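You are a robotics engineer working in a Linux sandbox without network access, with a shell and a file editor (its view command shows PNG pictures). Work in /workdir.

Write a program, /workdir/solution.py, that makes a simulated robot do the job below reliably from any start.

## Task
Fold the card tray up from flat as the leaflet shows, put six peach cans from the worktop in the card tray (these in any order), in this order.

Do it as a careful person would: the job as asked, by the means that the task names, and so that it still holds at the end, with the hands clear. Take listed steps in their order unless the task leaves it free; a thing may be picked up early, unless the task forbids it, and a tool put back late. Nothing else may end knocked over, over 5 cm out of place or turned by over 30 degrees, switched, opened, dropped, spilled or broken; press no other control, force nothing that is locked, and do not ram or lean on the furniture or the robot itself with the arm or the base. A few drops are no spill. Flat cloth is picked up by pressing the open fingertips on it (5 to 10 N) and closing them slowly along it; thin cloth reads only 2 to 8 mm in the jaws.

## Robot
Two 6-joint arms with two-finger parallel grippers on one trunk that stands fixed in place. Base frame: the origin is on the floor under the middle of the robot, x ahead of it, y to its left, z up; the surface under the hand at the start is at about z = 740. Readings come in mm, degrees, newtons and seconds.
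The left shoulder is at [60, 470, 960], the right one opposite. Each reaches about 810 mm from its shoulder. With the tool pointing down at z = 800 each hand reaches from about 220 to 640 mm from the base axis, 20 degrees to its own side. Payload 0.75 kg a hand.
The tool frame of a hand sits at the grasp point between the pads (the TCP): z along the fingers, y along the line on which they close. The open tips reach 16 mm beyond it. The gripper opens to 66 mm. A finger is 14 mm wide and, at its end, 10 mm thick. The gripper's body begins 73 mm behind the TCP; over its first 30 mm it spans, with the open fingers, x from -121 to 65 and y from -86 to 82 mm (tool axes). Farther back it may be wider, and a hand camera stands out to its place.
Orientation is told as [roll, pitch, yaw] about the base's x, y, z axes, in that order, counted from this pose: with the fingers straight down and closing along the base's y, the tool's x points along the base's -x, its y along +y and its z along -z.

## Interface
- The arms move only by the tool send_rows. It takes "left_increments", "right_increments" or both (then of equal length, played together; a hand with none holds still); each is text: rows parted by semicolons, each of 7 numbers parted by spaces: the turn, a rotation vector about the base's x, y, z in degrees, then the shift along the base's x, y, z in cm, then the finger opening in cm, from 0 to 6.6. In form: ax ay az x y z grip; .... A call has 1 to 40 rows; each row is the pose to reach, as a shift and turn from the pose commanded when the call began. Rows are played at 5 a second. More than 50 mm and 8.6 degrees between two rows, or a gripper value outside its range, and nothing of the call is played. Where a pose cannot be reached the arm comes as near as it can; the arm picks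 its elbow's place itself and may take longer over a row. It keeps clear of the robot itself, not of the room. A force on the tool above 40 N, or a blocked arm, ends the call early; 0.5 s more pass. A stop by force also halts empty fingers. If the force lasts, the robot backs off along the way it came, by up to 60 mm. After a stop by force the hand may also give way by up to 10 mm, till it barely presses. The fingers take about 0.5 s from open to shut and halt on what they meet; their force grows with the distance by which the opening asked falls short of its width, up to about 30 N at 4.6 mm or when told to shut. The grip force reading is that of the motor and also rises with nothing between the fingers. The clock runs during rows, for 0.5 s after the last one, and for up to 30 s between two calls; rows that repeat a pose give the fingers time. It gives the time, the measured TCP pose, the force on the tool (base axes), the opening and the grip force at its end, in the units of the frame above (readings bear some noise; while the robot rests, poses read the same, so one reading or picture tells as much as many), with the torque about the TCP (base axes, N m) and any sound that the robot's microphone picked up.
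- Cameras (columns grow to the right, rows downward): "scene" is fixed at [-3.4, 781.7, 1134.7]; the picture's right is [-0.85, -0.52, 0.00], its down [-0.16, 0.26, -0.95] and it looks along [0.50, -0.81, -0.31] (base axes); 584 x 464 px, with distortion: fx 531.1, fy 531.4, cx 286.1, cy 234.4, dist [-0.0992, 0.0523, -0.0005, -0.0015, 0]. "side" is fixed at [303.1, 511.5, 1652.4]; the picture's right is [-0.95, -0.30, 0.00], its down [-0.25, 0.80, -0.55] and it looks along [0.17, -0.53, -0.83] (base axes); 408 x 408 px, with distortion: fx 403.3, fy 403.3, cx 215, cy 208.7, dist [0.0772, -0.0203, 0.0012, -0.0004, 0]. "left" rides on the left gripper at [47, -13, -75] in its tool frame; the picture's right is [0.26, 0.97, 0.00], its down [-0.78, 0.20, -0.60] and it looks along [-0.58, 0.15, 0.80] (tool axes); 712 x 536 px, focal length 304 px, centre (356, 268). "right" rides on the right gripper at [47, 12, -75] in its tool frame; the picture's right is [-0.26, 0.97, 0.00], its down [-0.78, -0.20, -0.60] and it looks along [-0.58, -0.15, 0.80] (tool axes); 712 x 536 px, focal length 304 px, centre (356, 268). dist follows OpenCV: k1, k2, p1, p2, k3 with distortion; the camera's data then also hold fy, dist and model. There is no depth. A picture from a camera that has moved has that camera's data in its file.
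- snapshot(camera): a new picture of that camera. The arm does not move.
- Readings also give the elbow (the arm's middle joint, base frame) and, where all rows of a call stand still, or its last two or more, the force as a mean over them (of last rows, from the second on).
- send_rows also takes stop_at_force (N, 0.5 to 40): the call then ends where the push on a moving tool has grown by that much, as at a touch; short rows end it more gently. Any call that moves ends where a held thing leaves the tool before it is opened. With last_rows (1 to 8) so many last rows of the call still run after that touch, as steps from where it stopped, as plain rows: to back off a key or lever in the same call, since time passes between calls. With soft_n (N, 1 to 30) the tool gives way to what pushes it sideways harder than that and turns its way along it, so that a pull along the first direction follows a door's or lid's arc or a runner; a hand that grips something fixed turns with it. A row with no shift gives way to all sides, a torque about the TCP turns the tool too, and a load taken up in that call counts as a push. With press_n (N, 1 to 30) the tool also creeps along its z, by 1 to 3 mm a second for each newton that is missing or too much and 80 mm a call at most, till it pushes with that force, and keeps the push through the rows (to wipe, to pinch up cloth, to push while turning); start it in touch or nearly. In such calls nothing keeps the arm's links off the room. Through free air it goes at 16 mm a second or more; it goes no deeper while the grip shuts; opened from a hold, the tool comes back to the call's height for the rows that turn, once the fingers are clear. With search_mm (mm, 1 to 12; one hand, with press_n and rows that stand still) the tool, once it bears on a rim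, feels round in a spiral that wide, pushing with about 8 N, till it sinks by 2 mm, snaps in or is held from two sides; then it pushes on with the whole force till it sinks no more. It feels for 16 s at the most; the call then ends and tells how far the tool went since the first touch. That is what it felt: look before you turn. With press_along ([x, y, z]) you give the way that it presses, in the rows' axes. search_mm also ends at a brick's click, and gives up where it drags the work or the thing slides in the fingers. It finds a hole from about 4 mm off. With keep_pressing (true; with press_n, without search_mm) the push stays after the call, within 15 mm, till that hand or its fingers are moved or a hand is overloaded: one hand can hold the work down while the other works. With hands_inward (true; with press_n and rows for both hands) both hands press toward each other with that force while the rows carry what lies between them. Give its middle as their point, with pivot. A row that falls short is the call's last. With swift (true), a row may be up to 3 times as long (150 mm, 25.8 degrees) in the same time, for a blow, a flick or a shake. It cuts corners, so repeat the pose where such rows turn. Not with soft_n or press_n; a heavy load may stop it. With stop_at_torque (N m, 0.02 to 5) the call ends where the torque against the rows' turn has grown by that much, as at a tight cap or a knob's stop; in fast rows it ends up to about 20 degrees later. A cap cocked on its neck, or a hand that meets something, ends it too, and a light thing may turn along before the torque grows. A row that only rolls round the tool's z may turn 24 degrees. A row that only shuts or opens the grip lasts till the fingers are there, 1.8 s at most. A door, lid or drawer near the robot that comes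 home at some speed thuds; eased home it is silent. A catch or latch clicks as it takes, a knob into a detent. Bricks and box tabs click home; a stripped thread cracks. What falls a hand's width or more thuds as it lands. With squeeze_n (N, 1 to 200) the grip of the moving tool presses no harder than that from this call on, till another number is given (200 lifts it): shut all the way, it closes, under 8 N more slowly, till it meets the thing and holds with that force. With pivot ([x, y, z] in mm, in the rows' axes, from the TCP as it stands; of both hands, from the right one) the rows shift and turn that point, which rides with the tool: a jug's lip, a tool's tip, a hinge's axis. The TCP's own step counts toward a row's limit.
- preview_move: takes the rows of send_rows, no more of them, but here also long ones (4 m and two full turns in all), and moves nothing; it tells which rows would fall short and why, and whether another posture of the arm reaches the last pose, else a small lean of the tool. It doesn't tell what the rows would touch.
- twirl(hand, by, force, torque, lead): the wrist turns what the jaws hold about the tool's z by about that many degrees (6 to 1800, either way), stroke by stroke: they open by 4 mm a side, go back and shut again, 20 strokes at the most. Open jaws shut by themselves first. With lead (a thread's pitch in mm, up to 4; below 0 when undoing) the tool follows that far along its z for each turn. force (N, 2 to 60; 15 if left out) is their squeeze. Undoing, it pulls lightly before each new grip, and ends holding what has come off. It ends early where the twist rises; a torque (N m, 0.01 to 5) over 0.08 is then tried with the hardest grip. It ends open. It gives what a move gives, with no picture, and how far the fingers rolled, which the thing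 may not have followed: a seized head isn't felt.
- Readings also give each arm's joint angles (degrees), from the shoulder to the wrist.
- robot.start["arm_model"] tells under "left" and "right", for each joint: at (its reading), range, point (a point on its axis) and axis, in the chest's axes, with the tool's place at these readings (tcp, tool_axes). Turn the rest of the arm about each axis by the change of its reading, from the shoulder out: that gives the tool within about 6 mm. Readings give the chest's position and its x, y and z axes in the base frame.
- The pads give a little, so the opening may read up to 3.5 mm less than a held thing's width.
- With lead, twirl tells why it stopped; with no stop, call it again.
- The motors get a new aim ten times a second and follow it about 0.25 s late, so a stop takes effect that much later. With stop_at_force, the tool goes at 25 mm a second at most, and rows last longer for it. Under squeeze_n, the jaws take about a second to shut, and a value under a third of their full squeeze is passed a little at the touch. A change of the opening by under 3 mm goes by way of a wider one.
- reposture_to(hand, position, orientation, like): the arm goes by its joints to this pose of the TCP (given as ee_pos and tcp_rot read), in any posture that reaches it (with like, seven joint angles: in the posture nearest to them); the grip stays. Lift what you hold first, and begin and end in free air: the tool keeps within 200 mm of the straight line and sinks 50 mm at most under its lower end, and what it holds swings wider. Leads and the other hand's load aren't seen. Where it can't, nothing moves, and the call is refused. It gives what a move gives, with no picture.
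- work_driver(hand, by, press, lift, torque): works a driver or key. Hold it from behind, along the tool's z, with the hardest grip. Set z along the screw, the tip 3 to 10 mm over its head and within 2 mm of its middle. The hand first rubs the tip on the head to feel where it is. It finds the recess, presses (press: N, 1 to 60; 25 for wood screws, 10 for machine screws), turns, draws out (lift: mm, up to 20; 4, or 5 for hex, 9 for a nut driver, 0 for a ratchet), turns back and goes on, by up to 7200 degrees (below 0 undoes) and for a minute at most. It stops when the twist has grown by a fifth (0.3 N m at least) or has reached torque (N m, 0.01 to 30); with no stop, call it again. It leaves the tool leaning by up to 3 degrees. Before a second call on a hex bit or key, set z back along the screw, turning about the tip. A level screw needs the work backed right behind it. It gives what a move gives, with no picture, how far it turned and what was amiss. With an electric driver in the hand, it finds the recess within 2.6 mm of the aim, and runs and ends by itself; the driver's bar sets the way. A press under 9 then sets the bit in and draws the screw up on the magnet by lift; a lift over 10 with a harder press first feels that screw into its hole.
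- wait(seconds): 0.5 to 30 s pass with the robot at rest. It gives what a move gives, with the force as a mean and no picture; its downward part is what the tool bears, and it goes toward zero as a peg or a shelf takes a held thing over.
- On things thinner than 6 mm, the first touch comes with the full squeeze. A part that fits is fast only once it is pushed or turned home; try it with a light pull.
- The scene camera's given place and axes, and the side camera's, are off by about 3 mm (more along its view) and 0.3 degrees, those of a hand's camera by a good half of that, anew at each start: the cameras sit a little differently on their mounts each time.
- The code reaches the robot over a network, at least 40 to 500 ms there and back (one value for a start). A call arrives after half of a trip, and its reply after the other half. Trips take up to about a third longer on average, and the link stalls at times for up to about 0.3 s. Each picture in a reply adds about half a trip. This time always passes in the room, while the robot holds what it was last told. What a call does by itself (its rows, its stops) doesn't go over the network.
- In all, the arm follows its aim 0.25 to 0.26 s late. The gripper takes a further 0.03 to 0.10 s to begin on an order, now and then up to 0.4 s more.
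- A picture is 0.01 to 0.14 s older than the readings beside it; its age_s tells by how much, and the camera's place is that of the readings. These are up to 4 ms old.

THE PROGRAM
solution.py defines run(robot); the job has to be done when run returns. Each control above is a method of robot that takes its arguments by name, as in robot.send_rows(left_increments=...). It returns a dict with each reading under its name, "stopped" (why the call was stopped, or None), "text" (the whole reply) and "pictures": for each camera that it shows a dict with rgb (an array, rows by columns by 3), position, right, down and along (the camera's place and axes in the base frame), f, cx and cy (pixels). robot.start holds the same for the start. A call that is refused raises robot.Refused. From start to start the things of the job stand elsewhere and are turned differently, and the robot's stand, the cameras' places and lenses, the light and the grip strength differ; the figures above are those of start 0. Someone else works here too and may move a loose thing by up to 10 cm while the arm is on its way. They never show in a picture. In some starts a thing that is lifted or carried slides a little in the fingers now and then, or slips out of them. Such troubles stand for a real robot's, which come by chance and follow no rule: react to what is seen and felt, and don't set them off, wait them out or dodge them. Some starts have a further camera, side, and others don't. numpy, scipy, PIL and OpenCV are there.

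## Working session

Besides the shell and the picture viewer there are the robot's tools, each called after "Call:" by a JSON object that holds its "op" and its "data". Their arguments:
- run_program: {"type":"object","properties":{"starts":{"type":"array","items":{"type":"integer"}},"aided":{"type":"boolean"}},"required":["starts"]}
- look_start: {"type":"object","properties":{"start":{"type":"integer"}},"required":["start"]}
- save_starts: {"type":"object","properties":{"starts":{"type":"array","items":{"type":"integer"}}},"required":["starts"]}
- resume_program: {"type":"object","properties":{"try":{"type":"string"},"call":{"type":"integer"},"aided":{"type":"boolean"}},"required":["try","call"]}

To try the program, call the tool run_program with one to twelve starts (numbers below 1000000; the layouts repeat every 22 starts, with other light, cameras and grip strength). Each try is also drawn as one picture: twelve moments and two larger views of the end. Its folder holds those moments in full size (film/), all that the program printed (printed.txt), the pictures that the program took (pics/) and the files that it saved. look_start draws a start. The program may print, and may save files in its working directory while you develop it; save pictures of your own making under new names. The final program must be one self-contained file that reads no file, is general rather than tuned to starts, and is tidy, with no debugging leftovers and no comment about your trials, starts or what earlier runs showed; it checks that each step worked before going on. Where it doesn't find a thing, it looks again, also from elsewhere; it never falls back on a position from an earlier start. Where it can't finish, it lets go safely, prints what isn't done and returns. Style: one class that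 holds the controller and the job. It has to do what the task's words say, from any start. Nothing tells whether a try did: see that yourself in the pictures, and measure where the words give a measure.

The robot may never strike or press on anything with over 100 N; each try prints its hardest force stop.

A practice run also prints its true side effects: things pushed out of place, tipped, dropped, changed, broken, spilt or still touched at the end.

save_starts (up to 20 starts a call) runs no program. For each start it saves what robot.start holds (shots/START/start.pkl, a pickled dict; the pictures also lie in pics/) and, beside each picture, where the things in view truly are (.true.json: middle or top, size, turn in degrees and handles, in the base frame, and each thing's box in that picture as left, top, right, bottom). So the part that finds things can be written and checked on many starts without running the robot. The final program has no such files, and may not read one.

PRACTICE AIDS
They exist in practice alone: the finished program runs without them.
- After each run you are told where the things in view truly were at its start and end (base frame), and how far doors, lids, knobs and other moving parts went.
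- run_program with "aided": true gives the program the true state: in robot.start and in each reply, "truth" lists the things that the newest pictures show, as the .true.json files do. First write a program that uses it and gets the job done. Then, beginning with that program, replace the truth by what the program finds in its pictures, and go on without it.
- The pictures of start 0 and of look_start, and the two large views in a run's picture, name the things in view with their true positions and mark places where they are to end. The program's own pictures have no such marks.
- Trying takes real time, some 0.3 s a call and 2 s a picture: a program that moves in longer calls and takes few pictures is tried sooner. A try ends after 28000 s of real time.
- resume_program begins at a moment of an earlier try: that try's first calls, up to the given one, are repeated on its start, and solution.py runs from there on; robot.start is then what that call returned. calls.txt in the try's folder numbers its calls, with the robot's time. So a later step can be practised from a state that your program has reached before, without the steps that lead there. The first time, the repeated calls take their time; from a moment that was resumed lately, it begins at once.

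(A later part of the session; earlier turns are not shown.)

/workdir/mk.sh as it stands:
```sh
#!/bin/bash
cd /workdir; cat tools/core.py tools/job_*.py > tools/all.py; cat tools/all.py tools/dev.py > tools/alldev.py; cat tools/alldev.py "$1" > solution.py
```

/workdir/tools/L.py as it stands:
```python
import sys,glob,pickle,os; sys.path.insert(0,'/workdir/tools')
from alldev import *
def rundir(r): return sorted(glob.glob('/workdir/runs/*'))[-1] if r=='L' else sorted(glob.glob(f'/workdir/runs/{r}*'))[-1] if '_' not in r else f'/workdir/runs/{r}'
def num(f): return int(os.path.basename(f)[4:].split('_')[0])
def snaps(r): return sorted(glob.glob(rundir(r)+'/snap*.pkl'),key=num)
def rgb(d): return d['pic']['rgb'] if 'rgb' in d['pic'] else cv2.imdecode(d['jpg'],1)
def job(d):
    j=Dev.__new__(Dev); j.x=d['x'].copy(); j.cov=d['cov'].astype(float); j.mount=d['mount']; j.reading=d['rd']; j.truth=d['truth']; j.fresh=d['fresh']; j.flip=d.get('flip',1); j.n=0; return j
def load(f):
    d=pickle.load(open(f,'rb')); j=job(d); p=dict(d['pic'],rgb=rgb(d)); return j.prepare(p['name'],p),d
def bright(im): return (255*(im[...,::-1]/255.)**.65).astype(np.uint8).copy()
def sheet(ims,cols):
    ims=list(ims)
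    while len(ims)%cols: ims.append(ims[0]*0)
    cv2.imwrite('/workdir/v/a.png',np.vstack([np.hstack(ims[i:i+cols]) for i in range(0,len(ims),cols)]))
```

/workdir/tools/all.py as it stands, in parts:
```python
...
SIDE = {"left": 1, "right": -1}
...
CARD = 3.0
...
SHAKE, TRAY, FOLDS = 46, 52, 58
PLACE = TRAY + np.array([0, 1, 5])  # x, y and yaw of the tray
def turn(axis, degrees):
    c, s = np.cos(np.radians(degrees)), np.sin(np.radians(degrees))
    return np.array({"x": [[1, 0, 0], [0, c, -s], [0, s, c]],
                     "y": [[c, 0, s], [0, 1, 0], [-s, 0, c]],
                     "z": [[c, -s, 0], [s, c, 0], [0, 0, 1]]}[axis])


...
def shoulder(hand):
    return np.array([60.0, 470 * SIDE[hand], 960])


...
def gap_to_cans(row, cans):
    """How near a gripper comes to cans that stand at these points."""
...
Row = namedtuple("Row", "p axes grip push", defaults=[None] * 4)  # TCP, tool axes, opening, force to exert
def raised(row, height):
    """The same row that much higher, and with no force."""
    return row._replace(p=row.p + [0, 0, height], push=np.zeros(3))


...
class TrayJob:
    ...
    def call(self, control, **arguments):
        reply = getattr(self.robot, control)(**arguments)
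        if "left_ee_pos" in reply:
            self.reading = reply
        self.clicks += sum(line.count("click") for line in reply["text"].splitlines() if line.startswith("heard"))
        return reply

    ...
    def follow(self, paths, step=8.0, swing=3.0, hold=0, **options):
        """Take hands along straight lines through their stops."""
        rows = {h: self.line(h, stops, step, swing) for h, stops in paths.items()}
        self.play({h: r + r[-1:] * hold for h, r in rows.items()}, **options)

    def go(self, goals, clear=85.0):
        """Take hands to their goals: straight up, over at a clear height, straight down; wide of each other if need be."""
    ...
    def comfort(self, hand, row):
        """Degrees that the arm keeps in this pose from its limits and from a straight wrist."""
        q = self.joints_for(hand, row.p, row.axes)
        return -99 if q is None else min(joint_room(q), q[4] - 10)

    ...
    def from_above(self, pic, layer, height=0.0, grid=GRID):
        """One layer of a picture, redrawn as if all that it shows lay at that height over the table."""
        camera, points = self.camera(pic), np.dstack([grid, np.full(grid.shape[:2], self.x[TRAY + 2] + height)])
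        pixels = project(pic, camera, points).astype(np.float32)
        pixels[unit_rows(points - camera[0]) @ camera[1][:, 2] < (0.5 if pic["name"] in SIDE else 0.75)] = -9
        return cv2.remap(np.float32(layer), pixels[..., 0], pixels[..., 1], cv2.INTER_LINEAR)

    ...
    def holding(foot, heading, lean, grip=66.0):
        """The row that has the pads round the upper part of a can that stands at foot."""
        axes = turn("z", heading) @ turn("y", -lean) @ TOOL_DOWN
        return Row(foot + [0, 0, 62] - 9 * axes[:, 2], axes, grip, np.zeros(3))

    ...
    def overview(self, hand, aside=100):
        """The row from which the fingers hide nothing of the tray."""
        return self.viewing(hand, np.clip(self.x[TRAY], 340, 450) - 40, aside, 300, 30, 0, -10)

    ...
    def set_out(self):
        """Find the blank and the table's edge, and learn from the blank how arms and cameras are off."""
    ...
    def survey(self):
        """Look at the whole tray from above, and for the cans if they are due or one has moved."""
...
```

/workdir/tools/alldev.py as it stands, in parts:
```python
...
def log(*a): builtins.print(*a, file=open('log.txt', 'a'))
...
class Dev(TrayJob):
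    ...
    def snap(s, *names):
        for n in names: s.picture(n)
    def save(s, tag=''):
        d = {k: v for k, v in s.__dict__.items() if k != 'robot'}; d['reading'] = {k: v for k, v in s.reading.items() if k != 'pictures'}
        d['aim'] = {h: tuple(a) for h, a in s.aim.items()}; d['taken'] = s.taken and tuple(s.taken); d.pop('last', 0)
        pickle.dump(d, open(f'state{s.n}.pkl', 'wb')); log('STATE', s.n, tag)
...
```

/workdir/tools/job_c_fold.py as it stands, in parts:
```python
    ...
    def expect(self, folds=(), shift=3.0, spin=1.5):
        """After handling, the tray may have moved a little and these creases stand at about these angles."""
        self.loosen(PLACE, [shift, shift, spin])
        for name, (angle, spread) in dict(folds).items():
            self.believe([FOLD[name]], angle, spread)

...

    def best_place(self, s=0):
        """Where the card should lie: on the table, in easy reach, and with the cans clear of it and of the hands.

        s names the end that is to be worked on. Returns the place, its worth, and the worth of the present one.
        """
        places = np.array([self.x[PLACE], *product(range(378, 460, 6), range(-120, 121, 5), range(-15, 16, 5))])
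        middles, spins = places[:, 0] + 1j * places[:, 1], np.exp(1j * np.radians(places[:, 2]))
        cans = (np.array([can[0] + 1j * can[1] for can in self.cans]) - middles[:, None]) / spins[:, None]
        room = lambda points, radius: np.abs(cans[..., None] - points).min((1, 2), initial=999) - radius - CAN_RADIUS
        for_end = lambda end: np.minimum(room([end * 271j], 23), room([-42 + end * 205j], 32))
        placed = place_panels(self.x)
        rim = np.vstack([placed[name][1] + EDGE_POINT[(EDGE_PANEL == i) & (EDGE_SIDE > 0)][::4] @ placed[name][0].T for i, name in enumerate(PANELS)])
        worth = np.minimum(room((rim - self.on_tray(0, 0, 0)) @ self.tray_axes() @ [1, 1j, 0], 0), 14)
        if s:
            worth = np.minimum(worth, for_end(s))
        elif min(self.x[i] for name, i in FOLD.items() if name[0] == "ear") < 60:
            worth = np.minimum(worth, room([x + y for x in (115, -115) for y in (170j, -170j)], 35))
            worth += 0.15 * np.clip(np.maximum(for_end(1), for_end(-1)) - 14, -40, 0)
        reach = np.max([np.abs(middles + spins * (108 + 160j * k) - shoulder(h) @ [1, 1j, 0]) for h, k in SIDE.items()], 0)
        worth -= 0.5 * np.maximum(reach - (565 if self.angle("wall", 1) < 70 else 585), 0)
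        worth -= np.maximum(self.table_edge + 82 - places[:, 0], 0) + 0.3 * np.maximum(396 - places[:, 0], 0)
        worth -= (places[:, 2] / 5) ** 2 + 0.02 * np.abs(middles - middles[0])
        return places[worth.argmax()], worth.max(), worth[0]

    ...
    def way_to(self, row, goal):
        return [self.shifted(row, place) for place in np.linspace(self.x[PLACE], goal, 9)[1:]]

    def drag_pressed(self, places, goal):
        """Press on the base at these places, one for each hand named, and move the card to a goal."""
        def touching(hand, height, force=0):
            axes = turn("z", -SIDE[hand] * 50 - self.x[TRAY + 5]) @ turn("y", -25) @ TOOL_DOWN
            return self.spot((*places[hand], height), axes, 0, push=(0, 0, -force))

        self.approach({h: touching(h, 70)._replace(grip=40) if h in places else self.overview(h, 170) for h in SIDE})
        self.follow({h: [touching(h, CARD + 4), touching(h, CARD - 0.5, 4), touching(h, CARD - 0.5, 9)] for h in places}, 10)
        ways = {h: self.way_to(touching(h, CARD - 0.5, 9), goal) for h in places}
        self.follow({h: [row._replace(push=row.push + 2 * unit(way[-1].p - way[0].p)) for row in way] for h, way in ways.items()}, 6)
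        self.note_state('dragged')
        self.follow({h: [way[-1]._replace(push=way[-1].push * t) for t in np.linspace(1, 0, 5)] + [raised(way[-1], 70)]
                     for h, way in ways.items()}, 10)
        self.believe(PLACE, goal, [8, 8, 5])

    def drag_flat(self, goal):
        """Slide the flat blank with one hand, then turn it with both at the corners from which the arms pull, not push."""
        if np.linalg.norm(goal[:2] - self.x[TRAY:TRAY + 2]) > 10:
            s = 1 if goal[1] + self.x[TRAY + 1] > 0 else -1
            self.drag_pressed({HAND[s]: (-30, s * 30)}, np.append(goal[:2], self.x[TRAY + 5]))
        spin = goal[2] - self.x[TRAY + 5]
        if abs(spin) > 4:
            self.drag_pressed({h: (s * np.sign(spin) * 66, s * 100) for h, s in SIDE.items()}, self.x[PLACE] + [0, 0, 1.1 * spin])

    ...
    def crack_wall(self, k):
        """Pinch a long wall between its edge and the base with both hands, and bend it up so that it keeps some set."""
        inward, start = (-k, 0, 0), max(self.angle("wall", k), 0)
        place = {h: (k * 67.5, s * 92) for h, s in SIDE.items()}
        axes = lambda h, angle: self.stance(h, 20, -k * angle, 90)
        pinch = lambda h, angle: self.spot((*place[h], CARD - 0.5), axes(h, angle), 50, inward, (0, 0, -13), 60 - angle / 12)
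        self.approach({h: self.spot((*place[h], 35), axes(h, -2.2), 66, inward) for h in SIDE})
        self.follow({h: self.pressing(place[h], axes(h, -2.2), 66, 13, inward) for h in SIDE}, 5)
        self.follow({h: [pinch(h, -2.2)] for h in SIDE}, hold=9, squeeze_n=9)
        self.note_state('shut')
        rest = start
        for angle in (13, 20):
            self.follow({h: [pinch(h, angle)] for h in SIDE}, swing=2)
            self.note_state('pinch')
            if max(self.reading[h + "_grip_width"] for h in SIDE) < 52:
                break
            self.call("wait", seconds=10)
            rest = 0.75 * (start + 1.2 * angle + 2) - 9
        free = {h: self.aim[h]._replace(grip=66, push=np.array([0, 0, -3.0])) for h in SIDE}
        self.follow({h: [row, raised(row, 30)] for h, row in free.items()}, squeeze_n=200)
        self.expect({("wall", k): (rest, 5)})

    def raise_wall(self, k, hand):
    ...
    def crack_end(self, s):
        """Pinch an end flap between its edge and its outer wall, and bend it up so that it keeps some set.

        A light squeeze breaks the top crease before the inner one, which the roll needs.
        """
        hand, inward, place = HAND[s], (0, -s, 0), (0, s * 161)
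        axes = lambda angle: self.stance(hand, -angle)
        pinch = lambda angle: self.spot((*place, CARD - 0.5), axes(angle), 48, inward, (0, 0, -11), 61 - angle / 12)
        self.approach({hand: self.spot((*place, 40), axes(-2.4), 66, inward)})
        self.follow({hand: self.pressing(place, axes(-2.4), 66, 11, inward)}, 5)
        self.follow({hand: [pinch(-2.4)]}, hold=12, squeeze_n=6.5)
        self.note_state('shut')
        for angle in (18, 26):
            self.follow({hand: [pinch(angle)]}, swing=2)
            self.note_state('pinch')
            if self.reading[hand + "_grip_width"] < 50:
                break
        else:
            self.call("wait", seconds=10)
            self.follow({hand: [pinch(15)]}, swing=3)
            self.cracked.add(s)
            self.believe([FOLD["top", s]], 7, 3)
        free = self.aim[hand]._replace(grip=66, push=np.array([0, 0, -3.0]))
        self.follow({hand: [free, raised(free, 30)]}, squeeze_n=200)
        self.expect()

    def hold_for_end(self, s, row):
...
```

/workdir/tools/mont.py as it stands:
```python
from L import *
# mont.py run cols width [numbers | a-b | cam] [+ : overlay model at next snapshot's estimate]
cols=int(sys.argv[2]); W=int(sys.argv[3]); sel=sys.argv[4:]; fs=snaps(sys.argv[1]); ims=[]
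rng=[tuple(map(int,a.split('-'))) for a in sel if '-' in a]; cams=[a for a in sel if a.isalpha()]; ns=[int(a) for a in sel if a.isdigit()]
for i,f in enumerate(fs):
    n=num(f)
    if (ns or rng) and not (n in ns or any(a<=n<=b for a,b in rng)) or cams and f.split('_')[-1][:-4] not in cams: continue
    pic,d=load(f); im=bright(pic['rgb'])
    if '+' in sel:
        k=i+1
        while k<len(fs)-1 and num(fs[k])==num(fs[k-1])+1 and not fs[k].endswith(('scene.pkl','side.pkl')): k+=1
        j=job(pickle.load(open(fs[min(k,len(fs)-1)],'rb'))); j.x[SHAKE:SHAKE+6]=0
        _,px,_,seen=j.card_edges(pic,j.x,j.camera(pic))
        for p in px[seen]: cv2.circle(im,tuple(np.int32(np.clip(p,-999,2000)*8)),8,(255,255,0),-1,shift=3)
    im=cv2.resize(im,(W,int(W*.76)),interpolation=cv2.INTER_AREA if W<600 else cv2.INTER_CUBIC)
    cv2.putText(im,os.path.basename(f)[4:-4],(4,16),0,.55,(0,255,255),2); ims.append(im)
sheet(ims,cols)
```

```bash
cd /workdir; show(){ sed -n "/^$2 ==/,/^$3/p" runs/056_start$1/log.txt | grep -v STATE | cut -c1-150 | sed 's/look m.* at/at/' | head -${4:-14}; echo; }; show 102 113 XXX 9; show 108 94 XXX 9; show 109 94 XXX 9; show 112 103 XXX 18; sed -n '121,128p' runs/056_start102/calls.txt
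```

```text
113 == crack_wall (-1,)
117 at 415,-1,-4 err [ 4.5 -1.6  0.2 -0.5] W+95 W-4/5 E++-39 E+--40
   120 shut l(-99,94,4) lag(2,-2,-1) F27 g59 r(-99,-95,4) lag(2,3,-1) F25 g59 | 410,0,-4  
   122 pinch l(-97,94,12) lag(1,-2,0) F19 g58 r(-97,-95,13) lag(1,2,-1) F21 g58 | 411,0,-4  W-23
   125 pinch l(-95,94,16) lag(-0,-2,0) F17 g56 r(-95,-94,17) lag(0,2,-0) F21 g57 | 411,0,-4  W-31
  !! 127 ['stopped in row 2 (right hand): the force on the tool passed its limit at 40 N (the readings are from after the stop); the commanded pose is
127 INTERRUPTED stopped in row 2 (right hand): the force on the tool passed its limit at 40 N (the readings are from after the stop); the commanded po
135 at 419,-1,-4 err [ 4.8 -1.1  0.2  0.2] W+95 W-11 E++-39/-39 E+--40/-39
135 place [420. -10.   0.] 14 13 edge 243.0

94 == crack_wall (-1,)
98 at 425,3,-0 err [-6.   2.7 -0.2  1. ] W+95 E++-40 E+--41
   101 shut l(-102,93,3) lag(4,-1,1) F24 g64 r(-101,-94,4) lag(3,2,-0) F27 g61 | 431,0,-1  
   103 pinch l(-98,93,12) lag(2,-1,1) F18 g58 r(-98,-94,12) lag(2,2,0) F20 g58 | 431,0,-1  W-17
   106 pinch l(-94,93,14) lag(-1,-1,2) F13 g51 r(-94,-94,15) lag(-1,2,1) F13 g50 | 430,0,-1  W-5
  !! 107 ['stopped in row 2 (right hand): the force on the tool passed its limit at 40 N (the readings are from after the stop); the commanded pose is
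107 INTERRUPTED stopped in row 2 (right hand): the force on the tool passed its limit at 40 N (the readings are from after the stop); the commanded po
115 at 427,3,-1 err [-6.   3.1 -0.1  0.5] W+95 E++-40/-40 E+--41/-40
115 place [426.  -5.   0.] 14 10 edge 294.0

94 == crack_wall (-1,)
98 at 407,31,-0 err [ 3.2  0.7  0.1 -0.3] W+96 E++-41 E+--42
   101 shut l(-100,93,5) lag(2,-1,-1) F27 g59 r(-98,-94,4) lag(1,2,-1) F23 g59 | 403,30,0  
   103 pinch l(-97,93,13) lag(1,-1,-0) F22 g59 r(-97,-95,12) lag(1,3,-0) F20 g58 | 403,30,0  W-17
   106 pinch l(-93,93,16) lag(-2,-1,1) F13 g49 r(-93,-94,15) lag(-2,2,1) F15 g49 | 403,30,0  W-4
  !! 107 ['stopped in row 1 (right hand): the force on the tool passed its limit at 40 N (the readings are from after the stop); the commanded pose is
107 INTERRUPTED stopped in row 1 (right hand): the force on the tool passed its limit at 40 N (the readings are from after the stop); the commanded po
115 at 411,29,-1 err [ 3.7 -0.   0.1 -0.1] W+96 W-3 E++-41/-41 E+--42/-41
115 place [408.  40.   0.] 14 13 edge 249.0

103 == crack_wall (-1,)
107 at 387,-33,2 err [ 2.3 -3.1 -0.2  0.2] W+95 E++-40 E+--41
   110 shut l(-101,93,4) lag(3,-1,-0) F25 g65 r(-99,-94,4) lag(2,2,-0) F27 g58 | 385,-30,2  
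   112 pinch l(-97,93,13) lag(1,-1,-1) F19 g60 r(-98,-94,12) lag(2,2,1) F15 g57 | 385,-30,2  W-17
   115 pinch l(-92,93,15) lag(-3,-1,1) F14 g49 r(-94,-94,15) lag(-1,2,2) F11 g50 | 384,-30,2  W-5
  !! 116 ['stopped in row 1 (left hand): the force on the tool passed its limit at 40 N (the readings are from after the stop); the commanded pose is 
116 INTERRUPTED stopped in row 1 (left hand): the force on the tool passed its limit at 40 N (the readings are from after the stop); the commanded pos
124 at 390,-32,3 err [ 2.5 -2.7 -0.2  0.1] W+95 E++-40/-40 E+--41/-40
124 place [396. -35.   0.] 14 11 edge 246.0
124 == crack_wall (-1,)
128 at 390,-32,3 err [ 1.9 -2.7 -0.2  0.1] W+95 W--0/5 E++-40 E+--41
   131 shut l(-100,95,4) lag(2,-3,-1) F23 g60 r(-99,-94,4) lag(1,2,-0) F21 g59 | 387,-29,3  
   133 pinch l(-97,94,13) lag(1,-2,-0) F24 g60 r(-97,-94,12) lag(1,2,0) F18 g58 | 387,-30,3  W-23
   136 pinch l(-95,94,17) lag(0,-2,-0) F21 g59 r(-95,-94,16) lag(0,2,1) F16 g57 | 388,-30,3  W-31
  !! 138 ['stopped in row 2 (right hand): the force on the tool passed its limit at 40 N (the readings are from after the stop); the commanded pose is
138 INTERRUPTED stopped in row 2 (right hand): the force on the tool passed its limit at 40 N (the readings are from after the stop); the commanded po
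146 at 392,-33,3 err [ 2.1 -2.9 -0.2 -0.5] W+95 W-11 E++-40/-40 E+--41/-40
146 place [396. -35.   0.] 14 12 edge 246.0

121 304.7 s send_rows
122 304.9 s snapshot
123 315.9 s wait
124 317.5 s send_rows
125 317.7 s snapshot
126 328.8 s wait
127 329.8 s send_rows
128 332.8 s send_rows
```

```bash
cd /workdir; show(){ sed -n "/^$2 ==/,/^$3/p" runs/056_start$1/log.txt | grep -v STATE | cut -c1-150 | sed 's/look m.* at/at/' | head -${4:-14}; echo; }; show 106 25 XXX 8; show 110 25 XXX 14; for r in 105 106 111; do grep -B3 -A8 "can has moved" runs/056_start$r/log.txt | grep -E "cans|==" | cut -c1-150; done; echo; grep -h "down" runs/05[56]*/log.txt | awk '{print $2,$3,$5}' | sed 's/lag(.*,.*,/z/; s/)//' | sort | uniq -c | sort -k1 -n -r | head -20
```

```text
25 == drag_flat (array([396., -35.,   0.]),)
29 at 460,-38,12 err [ 1.9 -0.1 -0.3  0.2] 
   32 dragged r(-91,-16,6) lag(-0,2,-2) F9 g0 | 409,-34,11  
37 at 412,-34,11 err [ 2.6 -0.5 -0.3  0. ] 
37 INTERRUPTED the tray has moved
45 at 412,-34,11 err [ 2.7 -0.3 -0.3 -0. ] 
45 place [396. -35.   0.] 14 5 edge 285.0
45 == crack_wall (1,)

25 == drag_flat (array([420.,  -5.,   0.]),)
29 at 488,-35,-8 err [ 1.6  0.1 -0.1 -0.2] 
   32 dragged r(-99,-12,7) lag(-2,2,-3) F10 g0 | 434,-9,-10  
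37 at 435,-8,-10 err [ 1.3 -0.2 -0.1  0.2] 
37 INTERRUPTED the tray has moved
45 at 435,-9,-10 err [ 1.1 -0.7 -0.1  0.1] 
45 place [420.  -5.   0.] 14 -13 edge 297.0
45 == drag_flat (array([420.,  -5.,   0.]),)
49 at 435,-8,-10 err [ 1.2 -0.4 -0.1  0.1] 
   52 dragged r(-44,-31,7) lag(-2,2,-2) F9 g0 | 423,-6,-10  
57 at 424,-6,-10 err [ 1.2  0.1 -0.1 -0.2] 
   60 dragged l(40,113,7) lag(1,-2,-2) F11 g0 r(-53,-111,7) lag(3,0,-2) F20 g0 | 420,-3,-2  
65 at 421,-2,-2 err [ 1.3 -0.5 -0.1  0.1] 
65 place [420.   0.   0.] 14 11 edge 297.0

476 == pack_can (array([ 492. , -330. ,  739.9]),)
492 cans 552,-306(4,-1) 438,-33(4,1) 360,-36(2,0) 435,-99(5,1) 435,30(3,0) 618,225(1,0)
492 == pack_can (array([ 552. , -306. ,  739.9]),)
418 == pack_can (array([ 462. , -351. ,  739.8]),)
434 cans 468,234(1,0) 444,-255(3,-1) 570,-363(3,1) 630,228(2,-1) 456,-18(3,1) 381,-15(2,1)
434 == pack_can (array([ 444. , -255. ,  739.8]),)
452 == pack_can (array([ 390. , -288. ,  739.9]),)
468 cans 444,-222(-7,1) 525,-294(-5,2) 402,300(-8,3) 513,330(-10,4) 456,54(-4,3) 378,54(-6,3)
468 == pack_can (array([402. , 300. , 739.9]),)

     27 down 0 z1
     11 down 0 z0
      9 down 0 z2
      7 down 0 z-3
      7 down 0 z-1
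      7 down 0 z-0
      6 down 0 z-2
      2 down 0 z-5
      1 down 0 z-8
      1 down 0 z-4
```

```bash
cd /workdir
python - <<'E'
p='tools/job_c_fold.py'; s=open(p).read()
a='''        free = {h: self.aim[h]._replace(grip=66, push=np.array([0, 0, -3.0])) for h in SIDE}
        self.follow({h: [row, raised(row, 30)] for h, row in free.items()}, squeeze_n=200)
        self.expect({("wall", k): (rest, 5)})
'''
b='''        self.let_go(*SIDE)
        self.expect({("wall", k): (rest, 5)})
'''
assert a in s; s=s.replace(a,b)
a='''        free = self.aim[hand]._replace(grip=66, push=np.array([0, 0, -3.0]))
        self.follow({hand: [free, raised(free, 30)]}, squeeze_n=200)
        self.expect()
'''
b='''        self.let_go(hand)
        self.expect()
'''
assert a in s; s=s.replace(a,b)
a='''    def best_place(self, s=0):'''
b='''    def let_go(self, *hands):
        """End a pinch: ease the push first, for a finger that is dragged over the card under load jams."""
        eased = {h: self.aim[h]._replace(push=np.array([0, 0, -3.0])) for h in hands}
        self.follow({h: [row] * 3 + [row._replace(grip=66), raised(row, 30)._replace(grip=66)] for h, row in eased.items()}, squeeze_n=200)

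    def best_place(self, s=0):'''
s=s.replace(a,b)
s=s.replace("ways = {h: self.way_to(touching(h, CARD - 0.5, 9), goal) for h in places}","beyond = goal + 0.25 * (goal - self.x[PLACE])\n        ways = {h: self.way_to(touching(h, CARD - 0.5, 9), beyond) for h in places}")
s=s.replace("self.x[PLACE] + [0, 0, 1.1 * spin])","self.x[PLACE] + [0, 0, spin])")
open(p,'w').write(s)
E
cat > exp/lie.py <<'E'
TRACE=False
@guarded
def run(robot):
    b=Dev(robot); b.set_out(); b.survey()
    done=[]
    for hand,s in SIDE.items():
        mine=[c for c in b.cans if c[1]*s>0]
        can=max(mine,key=lambda c:c[0]); others=[c for c in b.cans if c is not can]
        bearing=np.degrees(np.arctan2(*(can-shoulder(hand))[1::-1]))
        L=60
        _,pick=max((min(gap_to_cans(b.holding(can,bearing+d,L),others),b.comfort(hand,b.holding(can,bearing+d,L))),bearing+d) for d in range(-80,81,10))
        log('pick',hand,can,_,pick)
        b.go({hand:raised(b.holding(can,pick,L),90)},165)
        b.snap(hand)
        a=b.holding(can,pick,L); b.follow({hand:[raised(a,50),a]},10,hold=1)
        b.follow({hand:[a._replace(grip=0)]},hold=3,squeeze_n=200)
        b.follow({hand:[raised(a,130)._replace(grip=0)]},14)
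        best=[]
        for x in range(400,620,20):
          for y in range(260,440,20):
            for h in ((-150,-120,120,100) if s>0 else (-60,-30,30,60)):
                R=turn('z',h)@turn('y',90)@turn('z',-pick); c=np.array([x,s*y,b.x[TRAY+2]+27.5])
                row=Row(c+R@(a.p-can-[0,0,45]),R@a.axes,0,np.zeros(3))
                room=min(np.linalg.norm(o[:2]-c[:2]) for o in others)-85
                best.append((min(room,gap_to_cans(row._replace(grip=66),others),b.comfort(hand,row),b.comfort(hand,raised(row,120)),25)+.01*y,x,y,h,row))
        w,x,y,h,row=max(best,key=lambda t:t[0]); log('lay',w,x,y,h)
        b.go({hand:raised(row,120)},180)
        b.follow({hand:[row]},10,hold=2); b.follow({hand:[row._replace(grip=66)]*4+[raised(row,120)._replace(grip=66)]},12)
        b.snap(hand,'scene')
        b.go({hand:b.holding(np.array([x,s*y,b.x[TRAY+2]+60]),bearing,10)},165); b.snap(hand)
        b.go({hand:b.overview(hand,170)},165)
    b.survey(); b.call('wait',seconds=10); b.snap('scene'); b.save()
    print(b.cans_true)
E
./mk.sh exp/lie.py; python -c "import solution"
```

```text
(no output)
```

Call:
{"op": "run_program", "data": {"starts": [101,106], "aided": true}}

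```text
start 101: the program ran to its end; ended at 141 s after 57 calls; force stops 0; side effects: none; picture: runs/057_start101/film.png
truly, at the start (base frame, mm): card tray middle [440.0, -53.0, 741.0], turned -108.0 degrees; peach can middle [329.0, 338.0, 785.0], turned -143.0 degrees; card tray inside top [444.0, -54.0, 743.0], turned -108.0 degrees; peach can middle [410.0, 297.0, 785.0], turned -90.0 degrees; peach can middle [408.0, -346.0, 785.0], turned -60.0 degrees; peach can middle [306.0, -328.0, 785.0], turned -115.0 degrees; peach can middle [568.0, 239.0, 785.0], turned -45.0 degrees; peach can middle [508.0, -344.0, 785.0], turned -132.0 degrees; card tray right front ear middle [298.0, -158.0, 741.0], turned to 0.0 degrees (shut 90.0, open 0.0); card tray right outer wall middle [396.0, -186.0, 741.0], turned to 0.0 degrees (shut 90.0, open 0.0); card tray right wall top middle [387.0, -214.0, 741.0], turned to 0.0 degrees (shut 90.0, open 0.0); card tray right inner wall middle [378.0, -242.0, 741.0], turned to 0.0 degrees (shut 90.0, open 0.0); card tray front wall middle [342.0, -20.0, 741.0], turned to 0.0 degrees (shut 90.0, open 0.0); card tray right back ear middle [492.0, -222.0, 741.0], turned to 0.0 degrees (shut 90.0, open 0.0); card tray left front ear middle [389.0, 116.0, 741.0], turned to 0.0 degrees (shut 90.0, open 0.0); card tray back wall middle [538.0, -85.0, 741.0], turned to 0.0 degrees (shut 90.0, open 0.0)
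truly, at the end (base frame, mm): card tray middle [440.0, -53.0, 741.0], turned -108.0 degrees; peach can middle [400.0, 416.0, 766.0], turned -170.0 degrees; card tray inside top [444.0, -54.0, 743.0], turned -108.0 degrees; peach can middle [488.0, -410.0, 767.0], turned 31.0 degrees; peach can middle [408.0, -346.0, 785.0], turned -60.0 degrees; peach can middle [306.0, -328.0, 785.0], turned -115.0 degrees; peach can middle [329.0, 338.0, 785.0], turned -143.0 degrees; peach can middle [410.0, 297.0, 785.0], turned -90.0 degrees; card tray right outer wall middle [396.0, -186.0, 741.0], turned to 0.0 degrees (shut 90.0, open 0.0); card tray right wall top middle [387.0, -214.0, 741.0], turned to 0.0 degrees (shut 90.0, open 0.0); card tray left front ear middle [389.0, 116.0, 741.0], turned to 0.0 degrees (shut 90.0, open 0.0); card tray front wall middle [342.0, -20.0, 741.0], turned to 0.0 degrees (shut 90.0, open 0.0); card tray left outer wall middle [484.0, 80.0, 741.0], turned to 0.0 degrees (shut 90.0, open 0.0); card tray right inner wall middle [378.0, -242.0, 741.0], turned to 0.0 degrees (shut 90.0, open 0.0); card tray right front ear middle [298.0, -158.0, 741.0], turned to 0.0 degrees (shut 90.0, open 0.0); card tray left wall top middle [493.0, 109.0, 741.0], turned to 0.0 degrees (shut 90.0, open 0.0)
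truly, parts that move: card tray right front ear turns from 90 (shut) to 0 (open) degrees: 0 at the start, 0 to 0 on the way, 0 at the end; card tray right outer wall turns from 90 (shut) to 0 (open) degrees: 0 at the start, 0 to 0 on the way, 0 at the end; card tray right wall top turns from 90 (shut) to 0 (open) degrees: 0 at the start, 0 to 0 on the way, 0 at the end; card tray right inner wall turns from 90 (shut) to 0 (open) degrees: 0 at the start, 0 to 0 on the way, 0 at the end; card tray front wall turns from 90 (shut) to 0 (open) degrees: 0 at the start, 0 to 0 on the way, 0 at the end; card tray right back ear turns from 90 (shut) to 0 (open) degrees: 0 at the start, 0 to 0 on the way, 0 at the end; card tray left front ear turns from 90 (shut) to 0 (open) degrees: 0 at the start, 0 to 0 on the way, 0 at the end; card tray back wall turns from 90 (shut) to 0 (open) degrees: 0 at the start, 0 to 0 on the way, 0 at the end
[{'name': 'peach can', 'centre': [400.0, 416.0, 766.0], 'size': [53.0, 53.0, 90.0], 'yaw': -170.0, 'tilt': 90, 'foot_top_z': [731.0, 802.0]}, {'name': 'peach can', 'centre': [488.0, -410.0, 767.0], 'size': [53.0, 53.0, 90.0], 'yaw': 31.0, 'tilt': 90, 'foot_top_z': [734.0, 799.0]}, {'name': 'peach can', 'centre': [408.0, -346.0, 785.0], 'size': [53.0, 53.0, 90.0], 'yaw': -60.0, 'tilt': 0, 'foot_top_z': [740.0, 830.0]}, {'name': 'peach can', 'centre': [306.0, -328.0, 785.0], 'size': [53.0, 53.0, 90.0], 'yaw': -115.0, 'tilt': 0, 'foot_top_z': [740.0, 830.0]}, {'name': 'peach can', 'centre': [329.0, 338.0, 785.0], 'size': [53.0, 53.0, 90.0], 'yaw': -143.0, 'tilt': 0, 'foot_top_z': [740.0, 830.0]}, {'name': 'peach can', 'centre': [410.0, 297.0, 785.0], 'size': [53.0, 53.0, 90.0], 'yaw': -90.0, 'tilt': 0, 'foot_top_z': [740.0, 830.0]}]

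start 106: the program ran to its end; ended at 55 s after 30 calls; force stops 0; side effects: none; picture: runs/057_start106/film.png
truly, at the start (base frame, mm): card tray middle [458.0, -38.0, 741.0], turned -78.0 degrees; peach can middle [467.0, 234.0, 785.0], turned -92.0 degrees; card tray inside top [461.0, -37.0, 743.0], turned -78.0 degrees; peach can middle [628.0, 229.0, 785.0], turned -80.0 degrees; peach can middle [460.0, -352.0, 785.0], turned -73.0 degrees; peach can middle [567.0, -364.0, 785.0], turned -126.0 degrees; peach can middle [376.0, 306.0, 785.0], turned -140.0 degrees; peach can middle [380.0, -357.0, 785.0], turned -98.0 degrees; card tray right front ear middle [388.0, -201.0, 741.0], turned to 0.0 degrees (shut 90.0, open 0.0); card tray right outer wall middle [487.0, -175.0, 741.0], turned to 0.0 degrees (shut 90.0, open 0.0); card tray right wall top middle [493.0, -204.0, 741.0], turned to 0.0 degrees (shut 90.0, open 0.0); card tray front wall middle [357.0, -60.0, 741.0], turned to 0.0 degrees (shut 90.0, open 0.0); card tray right inner wall middle [499.0, -233.0, 741.0], turned to 0.0 degrees (shut 90.0, open 0.0); card tray left front ear middle [328.0, 82.0, 741.0], turned to 0.0 degrees (shut 90.0, open 0.0); card tray left wall top middle [422.0, 128.0, 741.0], turned to 0.0 degrees (shut 90.0, open 0.0); card tray left outer wall middle [428.0, 99.0, 741.0], turned to 0.0 degrees (shut 90.0, open 0.0)
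truly, at the end (base frame, mm): card tray middle [458.0, -38.0, 741.0], turned -78.0 degrees; peach can middle [631.0, 231.0, 785.0], turned -78.0 degrees; card tray inside top [461.0, -37.0, 743.0], turned -78.0 degrees; peach can middle [376.0, 306.0, 785.0], turned -140.0 degrees; peach can middle [460.0, -352.0, 785.0], turned -73.0 degrees; peach can middle [567.0, -364.0, 785.0], turned -126.0 degrees; peach can middle [380.0, -357.0, 785.0], turned -98.0 degrees; peach can middle [467.0, 234.0, 785.0], turned -92.0 degrees; card tray left back ear middle [527.0, 124.0, 741.0], turned to 0.0 degrees (shut 90.0, open 0.0); card tray left inner wall middle [416.0, 157.0, 741.0], turned to 0.0 degrees (shut 90.0, open 0.0); card tray left wall top middle [422.0, 128.0, 741.0], turned to 0.0 degrees (shut 90.0, open 0.0); card tray left outer wall middle [428.0, 99.0, 741.0], turned to 0.0 degrees (shut 90.0, open 0.0); card tray back wall middle [558.0, -17.0, 741.0], turned to 0.0 degrees (shut 90.0, open 0.0); card tray left front ear middle [328.0, 82.0, 741.0], turned to 0.0 degrees (shut 90.0, open 0.0); card tray right front ear middle [388.0, -201.0, 741.0], turned to 0.0 degrees (shut 90.0, open 0.0); card tray right inner wall middle [499.0, -233.0, 741.0], turned to 0.0 degrees (shut 90.0, open 0.0)
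truly, parts that move: card tray right front ear turns from 90 (shut) to 0 (open) degrees: 0 at the start, 0 to 0 on the way, 0 at the end; card tray right outer wall turns from 90 (shut) to 0 (open) degrees: 0 at the start, 0 to 0 on the way, 0 at the end; card tray right wall top turns from 90 (shut) to 0 (open) degrees: 0 at the start, 0 to 0 on the way, 0 at the end; card tray front wall turns from 90 (shut) to 0 (open) degrees: 0 at the start, 0 to 0 on the way, 0 at the end; card tray right inner wall turns from 90 (shut) to 0 (open) degrees: 0 at the start, 0 to 0 on the way, 0 at the end; card tray left front ear turns from 90 (shut) to 0 (open) degrees: 0 at the start, 0 to 0 on the way, 0 at the end; card tray left wall top turns from 90 (shut) to 0 (open) degrees: 0 at the start, 0 to 0 on the way, 0 at the end; card tray left outer wall turns from 90 (shut) to 0 (open) degrees: 0 at the start, 0 to 0 on the way, 0 at the end
CRASH
```

```bash
cd /workdir; tail -8 runs/057_start106/log.txt | cut -c1-200; cat runs/057_start101/log.txt | cut -c1-200; ls runs/057_start101/*.pkl | xargs -n1 basename | tr '\n' ' '; tail -3 runs/057_start106/calls.txt; cd tools; python mont.py 057_start101 3 520 26-46
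```

```text
    ~~~~~~~~~^^^^^^^^^^^^^^^^^^^^^^^^^^^^^^^^^^^^^^^^^^^^^^^^^^^^^^^^^^^^
  File "solution.py", line 1329, in play
    return TrayJob.play(s, paths, **o)
           ~~~~~~~~~~~~^^^^^^^^^^^^^^^
  File "solution.py", line 409, in play
    raise Interrupted(reply["stopped"] or "out of reach")
<run_path>.Interrupted: stopped in row 10 (left hand): the held thing left the tool; the commanded pose is now the measured one

19 look m884 f[299, 240, 258] at 439,-49,-18 err [-1.1  4.  -0.5 -0.2] 
25 cans 507,-339(-1,5) 408,-342(0,4) 564,243(-4,4) 408,300(-2,3) 324,336(-5,-2) 309,-318(3,10)
STATE 25 
pick left [564.  243.  739.5] 24.3949414742125 -74.24665013604667
lay 29.2 400 420 100
pick right [ 507.  -339.   739.5] 23.051322523476657 96.33400773255977
lay 27.624326028497507 500 400 -60
55 look m887 f[295, 241, 256] at 439,-49,-18 err [-1.2  3.9 -0.5 -0.2] 
STATE 55 
STATE 57 
snap003_scene.pkl snap005_left.pkl snap006_right.pkl snap008_left.pkl snap009_right.pkl snap011_left.pkl snap012_right.pkl snap014_left.pkl snap015_right.pkl snap017_scene.pkl snap018_left.pkl snap019_right.pkl snap021_left.pkl snap022_right.pkl snap024_left.pkl snap025_right.pkl snap027_left.pkl snap034_left.pkl snap035_scene.pkl snap037_left.pkl snap040_right.pkl snap047_right.pkl snap048_scene.pkl snap050_right.pkl snap053_scene.pkl snap054_left.pkl snap055_right.pkl snap057_scene.pkl state25.pkl state55.pkl state57.pkl 28 50.3 s send_rows
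29 52.1 s send_rows
30 55.3 s send_rows
```

View /workdir/v/a.png

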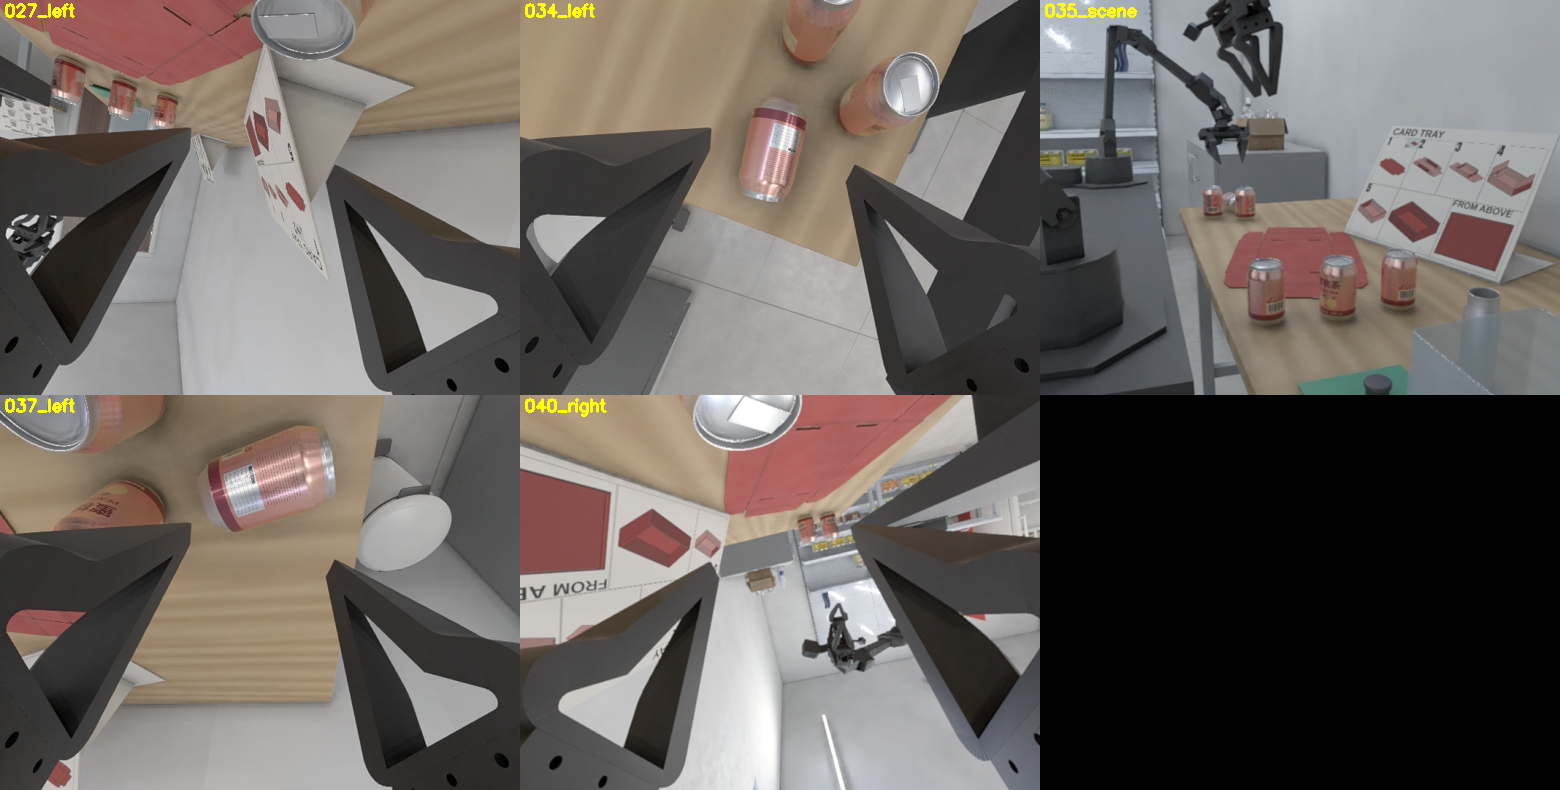

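```bash
cd /workdir; cat > exp/lie2.py <<'E'
TRACE=False
@guarded
def run(robot):
    b=Dev(robot,'/workdir/runs/057_start101/state57.pkl'); b.cans=[]; b.survey()
E
./mk.sh exp/lie2.py; python -c "import solution"
```

```text
(no output)
```

Call:
{"op": "resume_program", "data": {"try": "057_start101", "call": 57, "aided": true}}

```text
start 101: the program ran to its end; ended at 161 s after 16 calls; force stops 0; side effects: none; picture: runs/058_start101/film.png
truly, at the start (base frame, mm): card tray middle [440.0, -53.0, 741.0], turned -108.0 degrees; peach can middle [329.0, 338.0, 785.0], turned -143.0 degrees; card tray inside top [444.0, -54.0, 743.0], turned -108.0 degrees; peach can middle [410.0, 297.0, 785.0], turned -90.0 degrees; peach can middle [408.0, -346.0, 785.0], turned -60.0 degrees; peach can middle [306.0, -328.0, 785.0], turned -115.0 degrees; peach can middle [568.0, 239.0, 785.0], turned -45.0 degrees; peach can middle [508.0, -344.0, 785.0], turned -132.0 degrees; card tray right front ear middle [298.0, -158.0, 741.0], turned to 0.0 degrees (shut 90.0, open 0.0); card tray right outer wall middle [396.0, -186.0, 741.0], turned to 0.0 degrees (shut 90.0, open 0.0); card tray right wall top middle [387.0, -214.0, 741.0], turned to 0.0 degrees (shut 90.0, open 0.0); card tray right inner wall middle [378.0, -242.0, 741.0], turned to 0.0 degrees (shut 90.0, open 0.0); card tray front wall middle [342.0, -20.0, 741.0], turned to 0.0 degrees (shut 90.0, open 0.0); card tray right back ear middle [492.0, -222.0, 741.0], turned to 0.0 degrees (shut 90.0, open 0.0); card tray left front ear middle [389.0, 116.0, 741.0], turned to 0.0 degrees (shut 90.0, open 0.0); card tray back wall middle [538.0, -85.0, 741.0], turned to 0.0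 degrees (shut 90.0, open 0.0)
truly, at the end (base frame, mm): card tray middle [440.0, -53.0, 741.0], turned -108.0 degrees; peach can middle [399.0, 416.0, 767.0], turned -170.0 degrees; card tray inside top [444.0, -54.0, 743.0], turned -108.0 degrees; peach can middle [493.0, -407.0, 767.0], turned 31.0 degrees; peach can middle [408.0, -346.0, 785.0], turned -60.0 degrees; peach can middle [306.0, -328.0, 785.0], turned -115.0 degrees; peach can middle [329.0, 338.0, 785.0], turned -143.0 degrees; peach can middle [410.0, 297.0, 785.0], turned -90.0 degrees; ice tube middle [473.0, -570.0, 799.0], turned -75.0 degrees; tank lid middle [353.0, -574.0, 760.0], turned -90.0 degrees; card tray left inner wall middle [502.0, 137.0, 741.0], turned to 0.0 degrees (shut 90.0, open 0.0); card tray right inner wall middle [378.0, -242.0, 741.0], turned to 0.0 degrees (shut 90.0, open 0.0); card tray right back ear middle [492.0, -222.0, 741.0], turned to 0.0 degrees (shut 90.0, open 0.0); card tray left front ear middle [389.0, 116.0, 741.0], turned to 0.0 degrees (shut 90.0, open 0.0); card tray left wall top middle [493.0, 109.0, 741.0], turned to 0.0 degrees (shut 90.0, open 0.0); card tray right wall top middle [387.0, -214.0, 741.0], turned to 0.0 degrees (shut 90.0, open 0.0)
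truly, parts that move: card tray right front ear turns from 90 (shut) to 0 (open) degrees: 0 at the start, 0 to 0 on the way, 0 at the end; card tray right outer wall turns from 90 (shut) to 0 (open) degrees: 0 at the start, 0 to 0 on the way, 0 at the end; card tray right wall top turns from 90 (shut) to 0 (open) degrees: 0 at the start, 0 to 0 on the way, 0 at the end; card tray right inner wall turns from 90 (shut) to 0 (open) degrees: 0 at the start, 0 to 0 on the way, 0 at the end; card tray front wall turns from 90 (shut) to 0 (open) degrees: 0 at the start, 0 to 0 on the way, 0 at the end; card tray right back ear turns from 90 (shut) to 0 (open) degrees: 0 at the start, 0 to 0 on the way, 0 at the end; card tray left front ear turns from 90 (shut) to 0 (open) degrees: 0 at the start, 0 to 0 on the way, 0 at the end; card tray back wall turns from 90 (shut) to 0 (open) degrees: 0 at the start, 0 to 0 on the way, 0 at the end
```

```bash
cd /workdir/tools; cat ../runs/058_start101/log.txt | cut -c1-200; cat > t_lie.py <<'E'
from L import *
PAL=np.uint8([(90,90,90),(60,140,200),(0,255,255),(255,100,255),(0,0,255),(255,255,255)])
ims=[]
for f in snaps('058_start101')[1:7]:
    pic,d=load(f); j=job(d)
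    ims.append(cv2.resize(np.vstack([bright(pic['rgb']),PAL[pic['kind']]])[:800:1],(480,540),interpolation=cv2.INTER_AREA)) if 0 else None
    cx,cy=(399,416) if pic['name']=='left' else (470,-390)
    st=np.arange(-130,130,1.); g=np.array([cx,cy])+np.dstack(np.meshgrid(st,st,indexing='ij'))
    a=np.dstack([j.from_above(pic,bright(pic['rgb'])[...,c],26.5,g) for c in range(3)]); b=np.dstack([j.from_above(pic,PAL[pic['kind']][...,c],26.5,g) for c in range(3)])
    ims.append(np.uint8(np.vstack([a[::-1,::-1],b[::-1,::-1]])))
sheet(ims,6)
E
python t_lie.py
```

```text
61 look m886 f[292, 245, 259] at 439,-49,-18 err [-1.   3.8 -0.5 -0.2] 
73 cans 405,-342(-3,4) 408,300(-2,3) 330,339(1,1) 309,-321(3,7) | odd [399.0, 416.0, 767.0] tilt 90 | odd [493.0, -407.0, 767.0] tilt 90
STATE 73 
```

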